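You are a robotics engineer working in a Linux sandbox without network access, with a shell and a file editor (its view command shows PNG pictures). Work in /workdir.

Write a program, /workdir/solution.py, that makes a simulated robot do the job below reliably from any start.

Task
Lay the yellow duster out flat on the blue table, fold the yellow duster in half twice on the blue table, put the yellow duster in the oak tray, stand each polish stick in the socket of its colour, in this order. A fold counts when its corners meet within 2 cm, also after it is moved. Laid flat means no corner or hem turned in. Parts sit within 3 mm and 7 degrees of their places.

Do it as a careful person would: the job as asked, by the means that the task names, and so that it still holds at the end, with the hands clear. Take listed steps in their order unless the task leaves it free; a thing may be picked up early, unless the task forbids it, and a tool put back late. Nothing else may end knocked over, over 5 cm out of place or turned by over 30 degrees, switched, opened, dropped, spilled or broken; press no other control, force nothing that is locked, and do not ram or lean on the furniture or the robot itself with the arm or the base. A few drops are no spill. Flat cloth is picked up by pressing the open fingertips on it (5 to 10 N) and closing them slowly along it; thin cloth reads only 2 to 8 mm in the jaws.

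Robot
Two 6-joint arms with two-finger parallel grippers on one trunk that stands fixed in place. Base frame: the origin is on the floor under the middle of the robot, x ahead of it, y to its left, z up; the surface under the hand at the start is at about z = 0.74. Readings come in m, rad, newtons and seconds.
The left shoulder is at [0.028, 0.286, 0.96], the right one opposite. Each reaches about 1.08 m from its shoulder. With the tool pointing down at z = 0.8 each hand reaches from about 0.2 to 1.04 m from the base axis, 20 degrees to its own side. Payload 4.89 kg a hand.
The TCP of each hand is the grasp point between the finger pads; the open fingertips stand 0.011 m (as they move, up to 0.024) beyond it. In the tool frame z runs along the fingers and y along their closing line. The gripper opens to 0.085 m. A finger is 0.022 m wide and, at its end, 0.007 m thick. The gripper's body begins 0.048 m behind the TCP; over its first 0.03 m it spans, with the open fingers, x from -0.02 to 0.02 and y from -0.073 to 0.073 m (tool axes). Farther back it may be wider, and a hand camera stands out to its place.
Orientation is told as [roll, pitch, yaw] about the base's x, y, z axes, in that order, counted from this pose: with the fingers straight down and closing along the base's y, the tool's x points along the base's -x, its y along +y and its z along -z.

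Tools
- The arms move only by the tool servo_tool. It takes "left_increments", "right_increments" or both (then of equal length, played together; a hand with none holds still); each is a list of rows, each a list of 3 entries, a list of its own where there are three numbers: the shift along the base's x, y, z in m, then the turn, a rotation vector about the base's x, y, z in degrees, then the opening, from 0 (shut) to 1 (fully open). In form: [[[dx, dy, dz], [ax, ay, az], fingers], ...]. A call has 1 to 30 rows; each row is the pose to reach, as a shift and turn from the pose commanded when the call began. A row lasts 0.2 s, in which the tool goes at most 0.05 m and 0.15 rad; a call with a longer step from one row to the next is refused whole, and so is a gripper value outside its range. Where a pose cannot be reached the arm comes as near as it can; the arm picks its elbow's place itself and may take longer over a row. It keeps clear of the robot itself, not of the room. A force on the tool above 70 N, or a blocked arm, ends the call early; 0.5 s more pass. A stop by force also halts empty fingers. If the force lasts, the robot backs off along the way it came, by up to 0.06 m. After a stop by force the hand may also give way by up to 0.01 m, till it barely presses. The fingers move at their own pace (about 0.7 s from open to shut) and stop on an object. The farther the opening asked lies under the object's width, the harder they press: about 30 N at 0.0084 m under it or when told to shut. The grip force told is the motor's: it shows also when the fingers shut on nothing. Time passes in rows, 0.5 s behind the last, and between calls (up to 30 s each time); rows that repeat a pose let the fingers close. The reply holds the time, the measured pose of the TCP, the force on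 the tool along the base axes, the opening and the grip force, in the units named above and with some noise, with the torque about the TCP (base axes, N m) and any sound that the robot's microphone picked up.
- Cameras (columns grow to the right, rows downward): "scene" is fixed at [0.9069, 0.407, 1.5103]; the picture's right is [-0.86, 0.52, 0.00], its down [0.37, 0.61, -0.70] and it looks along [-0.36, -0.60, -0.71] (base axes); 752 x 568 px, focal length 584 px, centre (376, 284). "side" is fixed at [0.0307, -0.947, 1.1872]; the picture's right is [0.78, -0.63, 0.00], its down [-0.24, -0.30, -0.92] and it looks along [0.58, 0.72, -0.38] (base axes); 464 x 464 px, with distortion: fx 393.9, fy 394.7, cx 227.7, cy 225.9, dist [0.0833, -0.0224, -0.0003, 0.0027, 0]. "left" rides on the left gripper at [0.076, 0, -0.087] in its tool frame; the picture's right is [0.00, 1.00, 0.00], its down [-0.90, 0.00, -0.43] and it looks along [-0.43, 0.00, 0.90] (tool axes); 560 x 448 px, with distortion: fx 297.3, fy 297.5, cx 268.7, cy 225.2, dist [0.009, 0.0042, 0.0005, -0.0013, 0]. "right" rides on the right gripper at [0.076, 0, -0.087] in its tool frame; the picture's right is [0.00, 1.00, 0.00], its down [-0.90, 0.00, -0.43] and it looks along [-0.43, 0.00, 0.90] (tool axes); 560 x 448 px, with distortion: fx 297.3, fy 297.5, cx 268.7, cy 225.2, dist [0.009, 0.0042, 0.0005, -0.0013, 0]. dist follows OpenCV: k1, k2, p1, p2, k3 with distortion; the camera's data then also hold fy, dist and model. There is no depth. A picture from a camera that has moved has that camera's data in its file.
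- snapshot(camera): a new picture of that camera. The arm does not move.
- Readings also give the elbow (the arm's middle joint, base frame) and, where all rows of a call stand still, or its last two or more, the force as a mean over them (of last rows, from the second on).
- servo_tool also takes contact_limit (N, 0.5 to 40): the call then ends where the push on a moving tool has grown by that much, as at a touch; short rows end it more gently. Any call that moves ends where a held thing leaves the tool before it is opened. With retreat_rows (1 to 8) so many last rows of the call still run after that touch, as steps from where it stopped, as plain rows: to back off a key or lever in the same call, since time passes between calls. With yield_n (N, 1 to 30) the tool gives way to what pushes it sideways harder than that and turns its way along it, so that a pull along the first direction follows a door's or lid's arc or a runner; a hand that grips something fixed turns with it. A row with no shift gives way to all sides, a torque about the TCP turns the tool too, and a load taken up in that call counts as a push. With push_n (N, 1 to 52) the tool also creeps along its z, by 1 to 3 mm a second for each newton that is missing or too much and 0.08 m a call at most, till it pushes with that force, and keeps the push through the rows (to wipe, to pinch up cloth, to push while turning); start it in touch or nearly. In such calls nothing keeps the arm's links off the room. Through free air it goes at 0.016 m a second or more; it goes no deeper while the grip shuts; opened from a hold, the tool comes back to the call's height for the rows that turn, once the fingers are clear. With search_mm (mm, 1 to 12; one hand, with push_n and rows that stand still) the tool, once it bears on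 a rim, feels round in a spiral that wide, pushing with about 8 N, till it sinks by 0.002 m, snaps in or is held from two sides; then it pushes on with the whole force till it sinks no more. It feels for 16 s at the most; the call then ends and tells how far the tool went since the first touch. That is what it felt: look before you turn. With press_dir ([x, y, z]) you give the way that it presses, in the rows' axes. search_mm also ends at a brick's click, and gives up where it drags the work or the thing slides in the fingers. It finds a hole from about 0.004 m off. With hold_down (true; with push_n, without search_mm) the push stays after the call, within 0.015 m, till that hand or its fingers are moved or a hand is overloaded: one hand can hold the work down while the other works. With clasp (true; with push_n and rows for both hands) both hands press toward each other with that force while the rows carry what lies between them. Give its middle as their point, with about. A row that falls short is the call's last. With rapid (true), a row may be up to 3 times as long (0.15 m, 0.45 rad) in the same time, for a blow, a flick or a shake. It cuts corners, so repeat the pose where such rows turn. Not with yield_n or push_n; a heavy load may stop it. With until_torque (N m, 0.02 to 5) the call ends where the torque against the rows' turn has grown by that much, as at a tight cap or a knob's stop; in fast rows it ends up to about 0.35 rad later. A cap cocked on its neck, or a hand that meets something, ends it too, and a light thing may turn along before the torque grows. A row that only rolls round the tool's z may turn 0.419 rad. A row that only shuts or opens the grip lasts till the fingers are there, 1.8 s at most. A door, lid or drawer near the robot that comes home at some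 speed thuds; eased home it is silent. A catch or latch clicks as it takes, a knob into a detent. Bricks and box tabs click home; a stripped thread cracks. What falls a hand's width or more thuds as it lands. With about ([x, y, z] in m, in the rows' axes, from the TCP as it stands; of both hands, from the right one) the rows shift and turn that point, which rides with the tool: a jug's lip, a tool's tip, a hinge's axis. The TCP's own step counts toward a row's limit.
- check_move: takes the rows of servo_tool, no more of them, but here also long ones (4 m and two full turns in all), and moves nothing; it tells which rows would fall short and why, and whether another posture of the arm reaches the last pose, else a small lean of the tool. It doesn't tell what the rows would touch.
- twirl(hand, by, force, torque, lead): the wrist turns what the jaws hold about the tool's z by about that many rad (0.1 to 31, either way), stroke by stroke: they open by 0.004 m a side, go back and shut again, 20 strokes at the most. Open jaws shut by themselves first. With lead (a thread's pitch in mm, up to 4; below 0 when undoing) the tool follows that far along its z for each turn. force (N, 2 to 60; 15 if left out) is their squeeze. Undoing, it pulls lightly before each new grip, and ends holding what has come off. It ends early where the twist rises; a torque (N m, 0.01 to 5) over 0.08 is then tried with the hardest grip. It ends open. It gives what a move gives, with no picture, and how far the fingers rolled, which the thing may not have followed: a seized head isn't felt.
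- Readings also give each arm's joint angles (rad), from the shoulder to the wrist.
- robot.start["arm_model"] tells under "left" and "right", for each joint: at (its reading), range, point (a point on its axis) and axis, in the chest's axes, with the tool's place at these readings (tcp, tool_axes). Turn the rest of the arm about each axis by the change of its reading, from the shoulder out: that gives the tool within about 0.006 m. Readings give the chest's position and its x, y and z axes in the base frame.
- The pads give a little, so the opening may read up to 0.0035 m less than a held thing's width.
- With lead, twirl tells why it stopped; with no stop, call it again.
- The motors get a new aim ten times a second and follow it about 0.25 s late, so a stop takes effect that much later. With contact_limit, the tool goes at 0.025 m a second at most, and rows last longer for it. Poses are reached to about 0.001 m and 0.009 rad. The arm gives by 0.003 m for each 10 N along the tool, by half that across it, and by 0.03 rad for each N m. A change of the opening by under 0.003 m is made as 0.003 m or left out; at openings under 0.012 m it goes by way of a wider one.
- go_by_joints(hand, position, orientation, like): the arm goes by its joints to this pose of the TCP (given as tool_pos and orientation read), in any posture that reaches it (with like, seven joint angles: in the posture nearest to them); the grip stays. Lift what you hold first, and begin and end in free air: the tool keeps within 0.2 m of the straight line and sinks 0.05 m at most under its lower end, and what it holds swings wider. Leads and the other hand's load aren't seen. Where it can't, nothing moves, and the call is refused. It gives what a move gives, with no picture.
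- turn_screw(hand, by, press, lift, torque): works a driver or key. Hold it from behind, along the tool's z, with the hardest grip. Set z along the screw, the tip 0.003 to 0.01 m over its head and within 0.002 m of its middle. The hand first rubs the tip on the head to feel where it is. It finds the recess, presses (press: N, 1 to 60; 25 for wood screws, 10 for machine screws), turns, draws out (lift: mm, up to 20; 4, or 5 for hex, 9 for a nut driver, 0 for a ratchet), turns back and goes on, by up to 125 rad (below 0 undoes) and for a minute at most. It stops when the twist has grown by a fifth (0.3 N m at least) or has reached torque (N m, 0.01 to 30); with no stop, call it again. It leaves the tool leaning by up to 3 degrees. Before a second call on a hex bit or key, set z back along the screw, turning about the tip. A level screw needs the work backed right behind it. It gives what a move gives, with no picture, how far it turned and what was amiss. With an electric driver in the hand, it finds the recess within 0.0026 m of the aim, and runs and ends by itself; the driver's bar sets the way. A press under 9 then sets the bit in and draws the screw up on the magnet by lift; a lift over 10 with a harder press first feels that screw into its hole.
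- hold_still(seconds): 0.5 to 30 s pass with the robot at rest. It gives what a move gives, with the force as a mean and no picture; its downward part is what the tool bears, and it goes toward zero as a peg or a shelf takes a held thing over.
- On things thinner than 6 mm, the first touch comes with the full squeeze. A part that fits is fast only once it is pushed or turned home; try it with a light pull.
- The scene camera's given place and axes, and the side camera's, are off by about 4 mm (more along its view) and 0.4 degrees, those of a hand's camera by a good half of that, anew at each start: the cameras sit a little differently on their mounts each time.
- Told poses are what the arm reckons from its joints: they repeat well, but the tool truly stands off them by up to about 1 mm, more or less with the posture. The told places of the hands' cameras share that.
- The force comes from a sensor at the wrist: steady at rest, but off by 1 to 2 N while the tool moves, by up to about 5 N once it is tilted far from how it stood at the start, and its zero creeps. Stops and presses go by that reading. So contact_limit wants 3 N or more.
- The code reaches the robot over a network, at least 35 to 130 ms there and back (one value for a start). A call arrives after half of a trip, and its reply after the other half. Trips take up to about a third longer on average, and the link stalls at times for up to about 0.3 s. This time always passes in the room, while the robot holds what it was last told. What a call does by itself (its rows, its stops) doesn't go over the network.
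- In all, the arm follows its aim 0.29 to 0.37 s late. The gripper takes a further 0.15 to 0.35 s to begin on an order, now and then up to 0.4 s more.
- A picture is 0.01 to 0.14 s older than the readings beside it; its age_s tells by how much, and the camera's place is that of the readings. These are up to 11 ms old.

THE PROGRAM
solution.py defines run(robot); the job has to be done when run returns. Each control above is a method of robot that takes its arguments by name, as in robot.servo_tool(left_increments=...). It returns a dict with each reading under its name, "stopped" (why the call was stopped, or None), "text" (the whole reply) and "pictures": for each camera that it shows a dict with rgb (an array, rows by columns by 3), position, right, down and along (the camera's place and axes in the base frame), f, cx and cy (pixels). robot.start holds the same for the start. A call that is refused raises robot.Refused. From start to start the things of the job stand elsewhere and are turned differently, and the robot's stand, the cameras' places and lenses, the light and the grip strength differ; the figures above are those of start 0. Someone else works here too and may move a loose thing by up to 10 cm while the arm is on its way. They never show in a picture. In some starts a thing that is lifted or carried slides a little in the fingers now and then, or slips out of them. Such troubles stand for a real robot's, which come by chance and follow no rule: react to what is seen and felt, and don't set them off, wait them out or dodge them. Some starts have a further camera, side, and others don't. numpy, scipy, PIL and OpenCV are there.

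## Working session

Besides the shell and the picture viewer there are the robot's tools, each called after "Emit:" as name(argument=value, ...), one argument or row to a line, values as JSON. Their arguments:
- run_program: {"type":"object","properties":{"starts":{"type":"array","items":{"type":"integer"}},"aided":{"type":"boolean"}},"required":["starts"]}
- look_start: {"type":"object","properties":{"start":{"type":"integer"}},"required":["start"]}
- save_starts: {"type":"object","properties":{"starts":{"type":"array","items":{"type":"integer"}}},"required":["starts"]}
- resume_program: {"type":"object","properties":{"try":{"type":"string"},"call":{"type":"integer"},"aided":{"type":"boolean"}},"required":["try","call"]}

Start 0 reads:
t: 0.0
left_tool_pos: [0.5343, 0.169, 1.0741]
left_orientation: [0.0, 0.0, 0.0]
left_ft_force: [0.0, 0.0, 0.0]
left_ft_torque: [0.0, 0.0, 0.0]
left_grip_width: 0.0851
left_finger_force: 0.0
left_joint angles: [0.234, 0.079, 0.0, 1.665, 1.745, 1.571, 0.234]
left_elbow: [0.0909, 0.405, 1.3841]
right_tool_pos: [0.6168, -0.3647, 1.0363]
right_orientation: [-0.003, -0.002, 0.002]
right_ft_force: [0.0, 0.0, 0.0]
right_ft_torque: [0.0, 0.0, 0.0]
right_grip_width: 0.0851
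right_finger_force: 0.2
right_joint angles: [-0.141, 0.152, 0.0, 1.681, 1.836, 1.574, -0.143]
right_elbow: [0.125, -0.422, 1.38]
chest position: [-0.0, 0.0002, 0.9601]
chest axes: [[1.0, 0.0004, 0.0], [-0.0004, 1.0, 0.0], [0.0, 0.0, 1.0]]
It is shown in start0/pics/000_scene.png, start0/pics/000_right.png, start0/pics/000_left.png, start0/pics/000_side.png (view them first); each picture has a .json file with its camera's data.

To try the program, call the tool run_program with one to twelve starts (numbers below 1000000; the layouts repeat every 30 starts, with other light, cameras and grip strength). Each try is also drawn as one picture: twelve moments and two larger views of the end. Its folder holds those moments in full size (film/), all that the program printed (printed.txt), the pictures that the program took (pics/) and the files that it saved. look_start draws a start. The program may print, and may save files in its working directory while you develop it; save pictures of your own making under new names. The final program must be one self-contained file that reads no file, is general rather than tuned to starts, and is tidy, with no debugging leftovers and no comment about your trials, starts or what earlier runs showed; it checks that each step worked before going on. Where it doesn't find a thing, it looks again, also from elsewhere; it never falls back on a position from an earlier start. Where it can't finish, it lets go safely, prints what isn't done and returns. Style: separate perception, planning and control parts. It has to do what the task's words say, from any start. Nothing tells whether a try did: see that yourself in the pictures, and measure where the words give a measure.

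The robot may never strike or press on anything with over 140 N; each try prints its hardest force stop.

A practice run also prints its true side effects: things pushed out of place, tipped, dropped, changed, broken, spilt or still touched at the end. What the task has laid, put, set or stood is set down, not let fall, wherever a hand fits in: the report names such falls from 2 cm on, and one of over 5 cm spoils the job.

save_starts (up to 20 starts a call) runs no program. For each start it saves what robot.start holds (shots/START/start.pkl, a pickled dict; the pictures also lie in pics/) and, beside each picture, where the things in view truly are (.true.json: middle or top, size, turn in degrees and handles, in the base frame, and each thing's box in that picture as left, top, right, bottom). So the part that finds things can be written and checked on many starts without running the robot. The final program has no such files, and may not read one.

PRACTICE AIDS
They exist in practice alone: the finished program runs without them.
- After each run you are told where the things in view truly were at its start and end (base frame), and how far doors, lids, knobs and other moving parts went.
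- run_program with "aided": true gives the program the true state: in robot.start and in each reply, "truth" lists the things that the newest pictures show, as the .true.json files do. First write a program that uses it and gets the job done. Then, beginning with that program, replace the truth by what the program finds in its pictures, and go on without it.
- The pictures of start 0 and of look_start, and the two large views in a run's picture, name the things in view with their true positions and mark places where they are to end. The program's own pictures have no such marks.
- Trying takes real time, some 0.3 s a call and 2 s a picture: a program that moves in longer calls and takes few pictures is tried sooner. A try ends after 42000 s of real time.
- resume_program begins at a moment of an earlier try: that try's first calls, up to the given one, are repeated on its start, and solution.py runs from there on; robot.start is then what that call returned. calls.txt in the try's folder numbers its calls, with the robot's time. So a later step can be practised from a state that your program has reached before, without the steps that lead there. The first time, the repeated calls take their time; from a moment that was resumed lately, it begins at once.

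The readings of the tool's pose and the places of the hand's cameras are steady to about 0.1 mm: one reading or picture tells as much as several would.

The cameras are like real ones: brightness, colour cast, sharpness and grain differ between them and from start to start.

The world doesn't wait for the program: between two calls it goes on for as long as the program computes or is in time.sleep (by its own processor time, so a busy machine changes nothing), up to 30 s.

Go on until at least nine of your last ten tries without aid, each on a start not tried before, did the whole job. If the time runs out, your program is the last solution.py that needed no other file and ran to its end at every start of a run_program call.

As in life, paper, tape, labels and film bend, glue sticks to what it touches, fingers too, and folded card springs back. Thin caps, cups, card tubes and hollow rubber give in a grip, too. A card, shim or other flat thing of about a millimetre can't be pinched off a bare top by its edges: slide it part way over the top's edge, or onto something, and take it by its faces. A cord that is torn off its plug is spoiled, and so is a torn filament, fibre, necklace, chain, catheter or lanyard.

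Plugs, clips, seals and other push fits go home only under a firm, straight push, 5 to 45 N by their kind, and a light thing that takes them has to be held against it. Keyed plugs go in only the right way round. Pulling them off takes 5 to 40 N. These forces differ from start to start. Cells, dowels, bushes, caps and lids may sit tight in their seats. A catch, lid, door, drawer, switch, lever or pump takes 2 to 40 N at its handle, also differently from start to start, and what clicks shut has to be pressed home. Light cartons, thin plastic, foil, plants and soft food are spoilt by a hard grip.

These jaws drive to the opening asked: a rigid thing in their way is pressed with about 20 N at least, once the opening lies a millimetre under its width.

```bash
cd /workdir; ls -laR . | head -50; cat start0/pics/*.json; nproc; free -g; python3 -V; python3 -c "import numpy, scipy, cv2, PIL; print(numpy.__version__, scipy.__version__, cv2.__version__, PIL.__version__)"; pip list 2>/dev/null
```

```text
.:
total 16
drwxr-xr-x  4 agent agent 4096 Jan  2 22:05 .
drwxr-xr-x 22 root  root  4096 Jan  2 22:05 ..
drwxr-xr-x  2 agent agent 4096 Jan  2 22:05 pics
drwxr-xr-x  3 agent agent 4096 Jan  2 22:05 start0

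./pics:
total 8
drwxr-xr-x 2 agent agent 4096 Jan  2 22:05 .
drwxr-xr-x 4 agent agent 4096 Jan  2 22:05 ..

./start0:
total 12
drwxr-xr-x 3 agent agent 4096 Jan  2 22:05 .
drwxr-xr-x 4 agent agent 4096 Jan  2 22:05 ..
drwxr-xr-x 2 agent agent 4096 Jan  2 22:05 pics

./start0/pics:
total 1608
drwxr-xr-x 2 agent agent   4096 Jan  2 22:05 .
drwxr-xr-x 3 agent agent   4096 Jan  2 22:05 ..
-rw-r--r-- 1 agent agent    274 Jan  1  1970 000_left.json
-rw-r--r-- 1 agent agent 330270 Jan  1  1970 000_left.png
-rw-r--r-- 1 agent agent    274 Jan  1  1970 000_right.json
-rw-r--r-- 1 agent agent 294290 Jan  1  1970 000_right.png
-rw-r--r-- 1 agent agent    197 Jan  1  1970 000_scene.json
-rw-r--r-- 1 agent agent 656019 Jan  1  1970 000_scene.png
-rw-r--r-- 1 agent agent    277 Jan  1  1970 000_side.json
-rw-r--r-- 1 agent agent 333035 Jan  1  1970 000_side.png
{"position": [0.4583, 0.1698, 1.1611], "right": [-0.0008, 1.0, -0.0007], "down": [0.9029, 0.0011, 0.4299], "along": [0.4299, -0.0003, -0.9029], "f": 297.3, "cx": 268.7, "cy": 225.2, "fy": 297.5, "dist": [0.009, 0.0042, 0.0005, -0.0013, 0], "model": "radial", "age_s": 0.043}{"position": [0.5415, -0.3647, 1.122], "right": [-0.0014, 1.0, -0.0036], "down": [0.9026, 0.0028, 0.4306], "along": [0.4306, -0.0028, -0.9026], "f": 297.3, "cx": 268.7, "cy": 225.2, "fy": 297.5, "dist": [0.009, 0.0042, 0.0005, -0.0013, 0], "model": "radial", "age_s": 0.033}{"position": [0.9069, 0.407, 1.5103], "right": [-0.8561, 0.5168, 0.0], "down": [0.3666, 0.6073, -0.7048], "along": [-0.3642, -0.6034, -0.7094], "f": 584.2, "cx": 376.0, "cy": 284.0, "age_s": 0.087}{"position": [0.0307, -0.947, 1.1872], "right": [0.7783, -0.6279, 0.0], "down": [-0.2398, -0.2973, -0.9242], "along": [0.5803, 0.7193, -0.3819], "f": 393.9, "cx": 227.7, "cy": 225.9, "fy": 394.7,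 "dist": [0.0833, -0.0224, -0.0003, 0.0027, 0], "model": "radial", "age_s": 0.062}2
               total        used        free      shared  buff/cache   available
Mem:               3           0           3           0           0           3
Swap:              0           0           0
Python 3.13.15
2.3.5 1.16.1 4.12.0 12.3.0
```

View /workdir/start0/pics/000_scene.png

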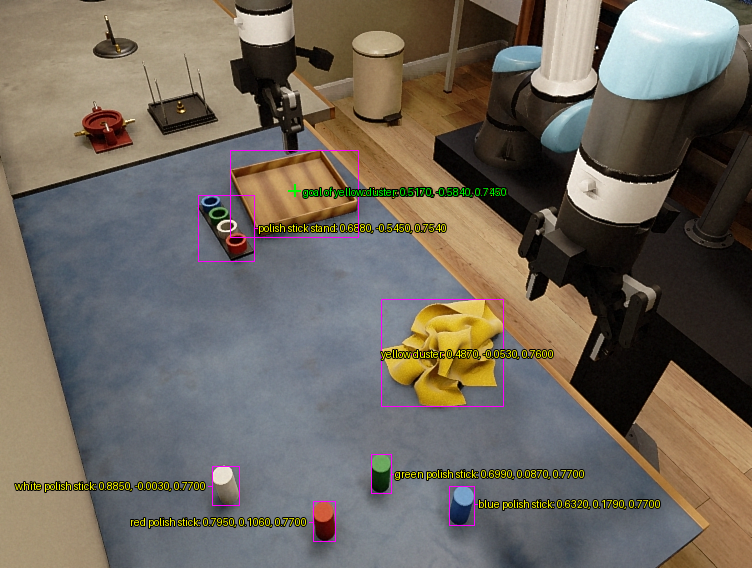

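View /workdir/start0/pics/000_right.png

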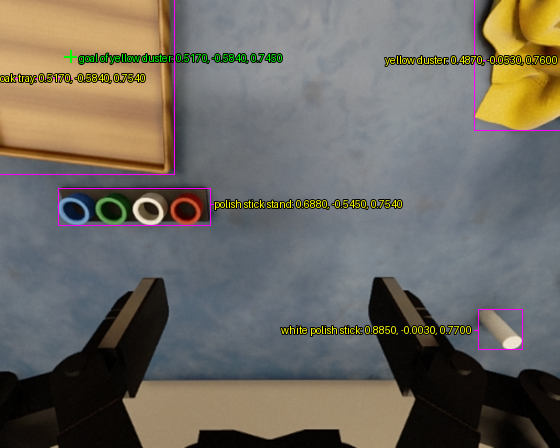

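View /workdir/start0/pics/000_left.png

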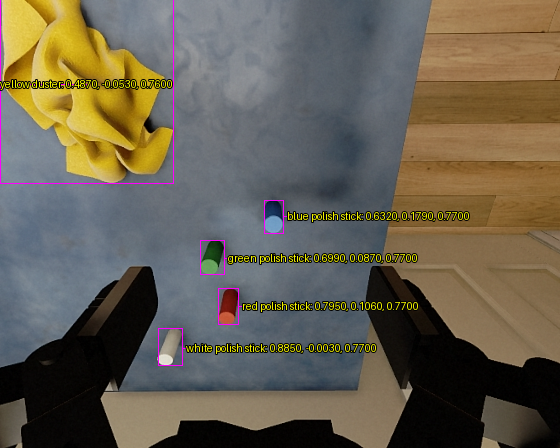

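View /workdir/start0/pics/000_side.png

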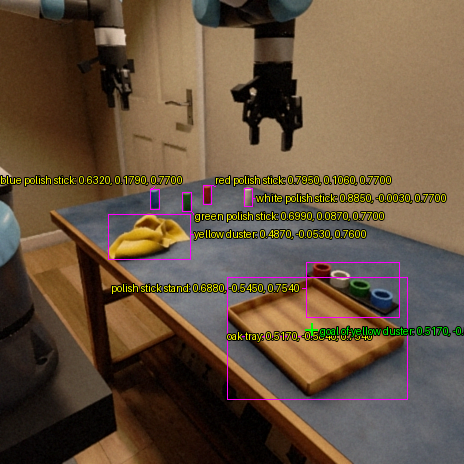

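Emit:
save_starts(
  starts=[0,1,2,3,4,5,6,7,8,9,10,11,12,13,14,15,16,17,18,19],
)

```text
shots/0: start.pkl, pics/000_scene.true.json, pics/000_right.true.json, pics/000_left.true.json, pics/000_side.true.json
shots/1: start.pkl, pics/000_scene.true.json, pics/000_right.true.json, pics/000_left.true.json, pics/000_side.true.json
shots/2: start.pkl, pics/000_scene.true.json, pics/000_right.true.json, pics/000_left.true.json, pics/000_side.true.json
shots/3: start.pkl, pics/000_scene.true.json, pics/000_right.true.json, pics/000_left.true.json, pics/000_side.true.json
shots/4: start.pkl, pics/000_scene.true.json, pics/000_right.true.json, pics/000_left.true.json, pics/000_side.true.json
shots/5: start.pkl, pics/000_scene.true.json, pics/000_right.true.json, pics/000_left.true.json, pics/000_side.true.json
shots/6: start.pkl, pics/000_scene.true.json, pics/000_right.true.json, pics/000_left.true.json, pics/000_side.true.json
shots/7: start.pkl, pics/000_scene.true.json, pics/000_right.true.json, pics/000_left.true.json, pics/000_side.true.json
shots/8: start.pkl, pics/000_scene.true.json, pics/000_right.true.json, pics/000_left.true.json, pics/000_side.true.json
shots/9: start.pkl, pics/000_scene.true.json, pics/000_right.true.json, pics/000_left.true.json, pics/000_side.true.json
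shots/10: start.pkl, pics/000_scene.true.json, pics/000_right.true.json, pics/000_left.true.json, pics/000_side.true.json
shots/11: start.pkl, pics/000_scene.true.json, pics/000_right.true.json, pics/000_left.true.json, pics/000_side.true.json
shots/12: start.pkl, pics/000_scene.true.json, pics/000_right.true.json, pics/000_left.true.json, pics/000_side.true.json
shots/13: start.pkl, pics/000_scene.true.json, pics/000_right.true.json, pics/000_left.true.json, pics/000_side.true.json
shots/14: start.pkl, pics/000_scene.true.json, pics/000_right.true.json, pics/000_left.true.json, pics/000_side.true.json
shots/15: start.pkl, pics/000_scene.true.json, pics/000_right.true.json, pics/000_left.true.json, pics/000_side.true.json
shots/16: start.pkl, pics/000_scene.true.json, pics/000_right.true.json, pics/000_left.true.json, pics/000_side.true.json
shots/17: start.pkl, pics/000_scene.true.json, pics/000_right.true.json, pics/000_left.true.json, pics/000_side.true.json
shots/18: start.pkl, pics/000_scene.true.json, pics/000_right.true.json, pics/000_left.true.json, pics/000_side.true.json
shots/19: start.pkl, pics/000_scene.true.json, pics/000_right.true.json, pics/000_left.true.json, pics/000_side.true.json
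```

Emit:
save_starts(
  starts=[20,21,22,23,24,25,26,27,28,29,30,31,32,33,34,35,36,37,38,39],
)

```text
shots/20: start.pkl, pics/000_scene.true.json, pics/000_right.true.json, pics/000_left.true.json, pics/000_side.true.json
shots/21: start.pkl, pics/000_scene.true.json, pics/000_right.true.json, pics/000_left.true.json, pics/000_side.true.json
shots/22: start.pkl, pics/000_scene.true.json, pics/000_right.true.json, pics/000_left.true.json, pics/000_side.true.json
shots/23: start.pkl, pics/000_scene.true.json, pics/000_right.true.json, pics/000_left.true.json, pics/000_side.true.json
shots/24: start.pkl, pics/000_scene.true.json, pics/000_right.true.json, pics/000_left.true.json, pics/000_side.true.json
shots/25: start.pkl, pics/000_scene.true.json, pics/000_right.true.json, pics/000_left.true.json, pics/000_side.true.json
shots/26: start.pkl, pics/000_scene.true.json, pics/000_right.true.json, pics/000_left.true.json, pics/000_side.true.json
shots/27: start.pkl, pics/000_scene.true.json, pics/000_right.true.json, pics/000_left.true.json, pics/000_side.true.json
shots/28: start.pkl, pics/000_scene.true.json, pics/000_right.true.json, pics/000_left.true.json, pics/000_side.true.json
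shots/29: start.pkl, pics/000_scene.true.json, pics/000_right.true.json, pics/000_left.true.json, pics/000_side.true.json
shots/30: start.pkl, pics/000_scene.true.json, pics/000_right.true.json, pics/000_left.true.json, pics/000_side.true.json
shots/31: start.pkl, pics/000_scene.true.json, pics/000_right.true.json, pics/000_left.true.json, pics/000_side.true.json
shots/32: start.pkl, pics/000_scene.true.json, pics/000_right.true.json, pics/000_left.true.json, pics/000_side.true.json
shots/33: start.pkl, pics/000_scene.true.json, pics/000_right.true.json, pics/000_left.true.json, pics/000_side.true.json
shots/34: start.pkl, pics/000_scene.true.json, pics/000_right.true.json, pics/000_left.true.json, pics/000_side.true.json
shots/35: start.pkl, pics/000_scene.true.json, pics/000_right.true.json, pics/000_left.true.json, pics/000_side.true.json
shots/36: start.pkl, pics/000_scene.true.json, pics/000_right.true.json, pics/000_left.true.json, pics/000_side.true.json
shots/37: start.pkl, pics/000_scene.true.json, pics/000_right.true.json, pics/000_left.true.json, pics/000_side.true.json
shots/38: start.pkl, pics/000_scene.true.json, pics/000_right.true.json, pics/000_left.true.json, pics/000_side.true.json
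shots/39: start.pkl, pics/000_scene.true.json, pics/000_right.true.json, pics/000_left.true.json, pics/000_side.true.json
```

```bash
cd /workdir; ls; ls shots/0 shots/0/pics; cat shots/0/pics/000_scene.true.json; echo; python3 -c "
import pickle
s=pickle.load(open('shots/0/start.pkl','rb'))
for k,v in s.items():
    if k=='pictures':
        for c,p in v.items(): print(c,{kk:(vv if kk!='rgb' else vv.shape) for kk,vv in p.items()})
    else: print(k,repr(v))
"
```

```text
pics
shots
start0
shots/0:
pics
start.pkl

shots/0/pics:
000_left.json
000_left.png
000_left.true.json
000_right.json
000_right.png
000_right.true.json
000_scene.json
000_scene.png
000_scene.true.json
000_side.json
000_side.png
000_side.true.json
{"time_s": 0.0, "things": [{"name": "yellow duster", "centre": [0.487, -0.053, 0.76], "corners": [[0.359, -0.105, 0.747], [0.574, -0.115, 0.741], [0.578, 0.005, 0.742], [0.454, 0.042, 0.741]], "top_z": 0.808, "own_corners": [[0.517, 0.044, 0.742], [0.574, -0.115, 0.741], [0.405, -0.068, 0.77], [0.454, 0.042, 0.741]], "lies_open": 0.35, "box": [381, 299, 503, 406]}, {"name": "blue table", "top": [0.698, -0.255, 0.74], "size": [1.21, 0.68], "yaw": -90.0}, {"name": "duster tray", "top": [0.517, -0.584, 0.745], "size": [0.21, 0.21], "yaw": -97.0}, {"name": "red polish stick", "centre": [0.795, 0.106, 0.77], "size": [0.026, 0.026, 0.06], "yaw": 141.0, "tilt": 0, "foot_top_z": [0.74, 0.8], "box": [313, 501, 335, 541]}, {"name": "white polish stick", "centre": [0.885, -0.003, 0.77], "size": [0.026, 0.026, 0.06], "yaw": 74.0, "tilt": 0, "foot_top_z": [0.74, 0.8], "box": [212, 466, 239, 505]}, {"name": "green polish stick", "centre": [0.699, 0.087, 0.77], "size": [0.026, 0.026, 0.06], "yaw": -125.0, "tilt": 0, "foot_top_z": [0.74, 0.8], "box": [371, 454, 391, 493]}, {"name":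 "blue polish stick", "centre": [0.632, 0.179, 0.77], "size": [0.026, 0.026, 0.06], "yaw": -30.0, "tilt": 0, "foot_top_z": [0.74, 0.8], "box": [449, 486, 474, 525]}, {"name": "polish stick stand", "centre": [0.688, -0.545, 0.754], "size": [0.194, 0.048, 0.028], "yaw": -90.0, "tilt": 0, "foot_top_z": [0.74, 0.768], "box": [198, 195, 254, 261]}, {"name": "oak tray", "centre": [0.517, -0.584, 0.754], "size": [0.22, 0.22, 0.028], "yaw": -97.0, "tilt": 0, "foot_top_z": [0.74, 0.768], "box": [230, 150, 358, 237]}]}
stopped None
text 't: 0.0\nleft_tool_pos: [0.5343, 0.169, 1.0741]\nleft_orientation: [0.0, 0.0, 0.0]\nleft_ft_force: [0.0, 0.0, 0.0]\nleft_ft_torque: [0.0, 0.0, 0.0]\nleft_grip_width: 0.0851\nleft_finger_force: 0.0\nleft_joint angles: [0.234, 0.079, 0.0, 1.665, 1.745, 1.571, 0.234]\nleft_elbow: [0.0909, 0.405, 1.3841]\nright_tool_pos: [0.6168, -0.3647, 1.0363]\nright_orientation: [-0.003, -0.002, 0.002]\nright_ft_force: [0.0, 0.0, 0.0]\nright_ft_torque: [0.0, 0.0, 0.0]\nright_grip_width: 0.0851\nright_finger_force: 0.2\nright_joint angles: [-0.141, 0.152, 0.0, 1.681, 1.836, 1.574, -0.143]\nright_elbow: [0.125, -0.422, 1.38]\nchest position: [-0.0, 0.0002, 0.9601]\nchest axes: [[1.0, 0.0004, 0.0], [-0.0004, 1.0, 0.0], [0.0, 0.0, 1.0]]'
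t 0.0
left_tool_pos [0.5343, 0.169, 1.0741]
left_orientation [0.0, 0.0, 0.0]
left_ft_force [0.0, 0.0, 0.0]
left_ft_torque [0.0, 0.0, 0.0]
left_grip_width 0.0851
left_finger_force 0.0
left_joint angles [0.234, 0.079, 0.0, 1.665, 1.745, 1.571, 0.234]
left_elbow [0.0909, 0.405, 1.3841]
right_tool_pos [0.6168, -0.3647, 1.0363]
right_orientation [-0.003, -0.002, 0.002]
right_ft_force [0.0, 0.0, 0.0]
right_ft_torque [0.0, 0.0, 0.0]
right_grip_width 0.0851
right_finger_force 0.2
right_joint angles [-0.141, 0.152, 0.0, 1.681, 1.836, 1.574, -0.143]
right_elbow [0.125, -0.422, 1.38]
chest position [-0.0, 0.0002, 0.9601]
chest axes [[1.0, 0.0004, 0.0], [-0.0004, 1.0, 0.0], [0.0, 0.0, 1.0]]
scene {'position': array([0.9069, 0.407 , 1.5103]), 'right': array([-0.8561,  0.5168,  0.    ]), 'down': array([ 0.3666,  0.6073, -0.7048]), 'along': array([-0.3642, -0.6034, -0.7094]), 'f': 584.2, 'cx': 376.0, 'cy': 284.0, 'age_s': 0.087, 'rgb': (568, 752, 3)}
right {'position': array([ 0.5415, -0.3647,  1.122 ]), 'right': array([-0.0014,  1.    , -0.0036]), 'down': array([0.9026, 0.0028, 0.4306]), 'along': array([ 0.4306, -0.0028, -0.9026]), 'f': 297.3, 'cx': 268.7, 'cy': 225.2, 'fy': 297.5, 'dist': array([ 0.009 ,  0.0042,  0.0005, -0.0013,  0.    ]), 'model': 'radial', 'age_s': 0.033, 'rgb': (448, 560, 3)}
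left {'position': array([0.4583, 0.1698, 1.1611]), 'right': array([-8.e-04,  1.e+00, -7.e-04]), 'down': array([0.9029, 0.0011, 0.4299]), 'along': array([ 4.299e-01, -3.000e-04, -9.029e-01]), 'f': 297.3, 'cx': 268.7, 'cy': 225.2, 'fy': 297.5, 'dist': array([ 0.009 ,  0.0042,  0.0005, -0.0013,  0.    ]), 'model': 'radial', 'age_s': 0.043, 'rgb': (448, 560, 3)}
side {'position': array([ 0.0307, -0.947 ,  1.1872]), 'right': array([ 0.7783, -0.6279,  0.    ]), 'down': array([-0.2398, -0.2973, -0.9242]), 'along': array([ 0.5803,  0.7193, -0.3819]), 'f': 393.9, 'cx': 227.7, 'cy': 225.9, 'fy': 394.7, 'dist': array([ 0.0833, -0.0224, -0.0003,  0.0027,  0.    ]), 'model': 'radial', 'age_s': 0.062, 'rgb': (464, 464, 3)}
arm_model {'left': {'at': [0.2344, 0.07871, 0.0, 1.66557, 1.74498, 1.57027, 0.23457], 'range': [[-2.96706, 2.96706], [-1.65806, 1.95477], [0.0, 0.0], [0.03491, 2.86234], [-1.15192, 4.76475], [-2.96706, 2.96706], [-3.05433, 3.05433]], 'point': [[0.06, 0.42, 0.0], [0.028, 0.2858, 0.0], [0.028, 0.2858, 0.0], [0.0909, 0.4054, 0.4237], [0.4665, 0.3158, 0.356], [0.437, 0.1922, 0.356], [0.5343, 0.169, 0.2561]], 'axis': [[0.0, 0.0, -1.0], [0.2322, 0.9727, 0.0], [0.0, 0.0, 0.0], [0.2322, 0.9727, 0.0], [-0.2322, -0.9727, 0.0], [0.9727, -0.2322, 0.0007], [-0.0006, 0.0006, 1.0]], 'slides': [False, False, False, False, False, False, False], 'tcp': [0.5344, 0.1689, 0.114], 'tool_axes': [[-1.0, -0.0002, -0.0006], [-0.0002, 1.0, -0.0006], [0.0006, -0.0006, -1.0]]}, 'right': {'at': [-0.14172, 0.15237, 0.0, 1.68145, 1.83574, 1.57411, -0.14277], 'range': [[-2.96706, 2.96706], [-1.65806, 1.95477], [0.0, 0.0], [0.03491, 2.86234], [-1.15192, 4.76475], [-2.96706, 2.96706], [-3.05433, 3.05433]], 'point': [[0.06, -0.42, 0.0], [0.0795, -0.2834, 0.0], [0.0795, -0.2834, 0.0], [0.1249, -0.4222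, 0.4201], [0.4996, -0.4756, 0.3181], [0.5175, -0.3499, 0.3181], [0.6167, -0.3644, 0.2183]], 'axis': [[0.0, 0.0, 1.0], [0.1412, 0.99, 0.0], [0.0, 0.0, 0.0], [0.1412, 0.99, 0.0], [-0.1412, -0.99, 0.0], [-0.99, 0.1412, -0.0019], [0.0014, -0.0035, -1.0]], 'slides': [False, False, False, False, False, False, False], 'tcp': [0.6169, -0.3649, 0.0763], 'tool_axes': [[-1.0, -0.001, -0.0014], [-0.001, 1.0, -0.0035], [0.0014, -0.0035, -1.0]]}}
```

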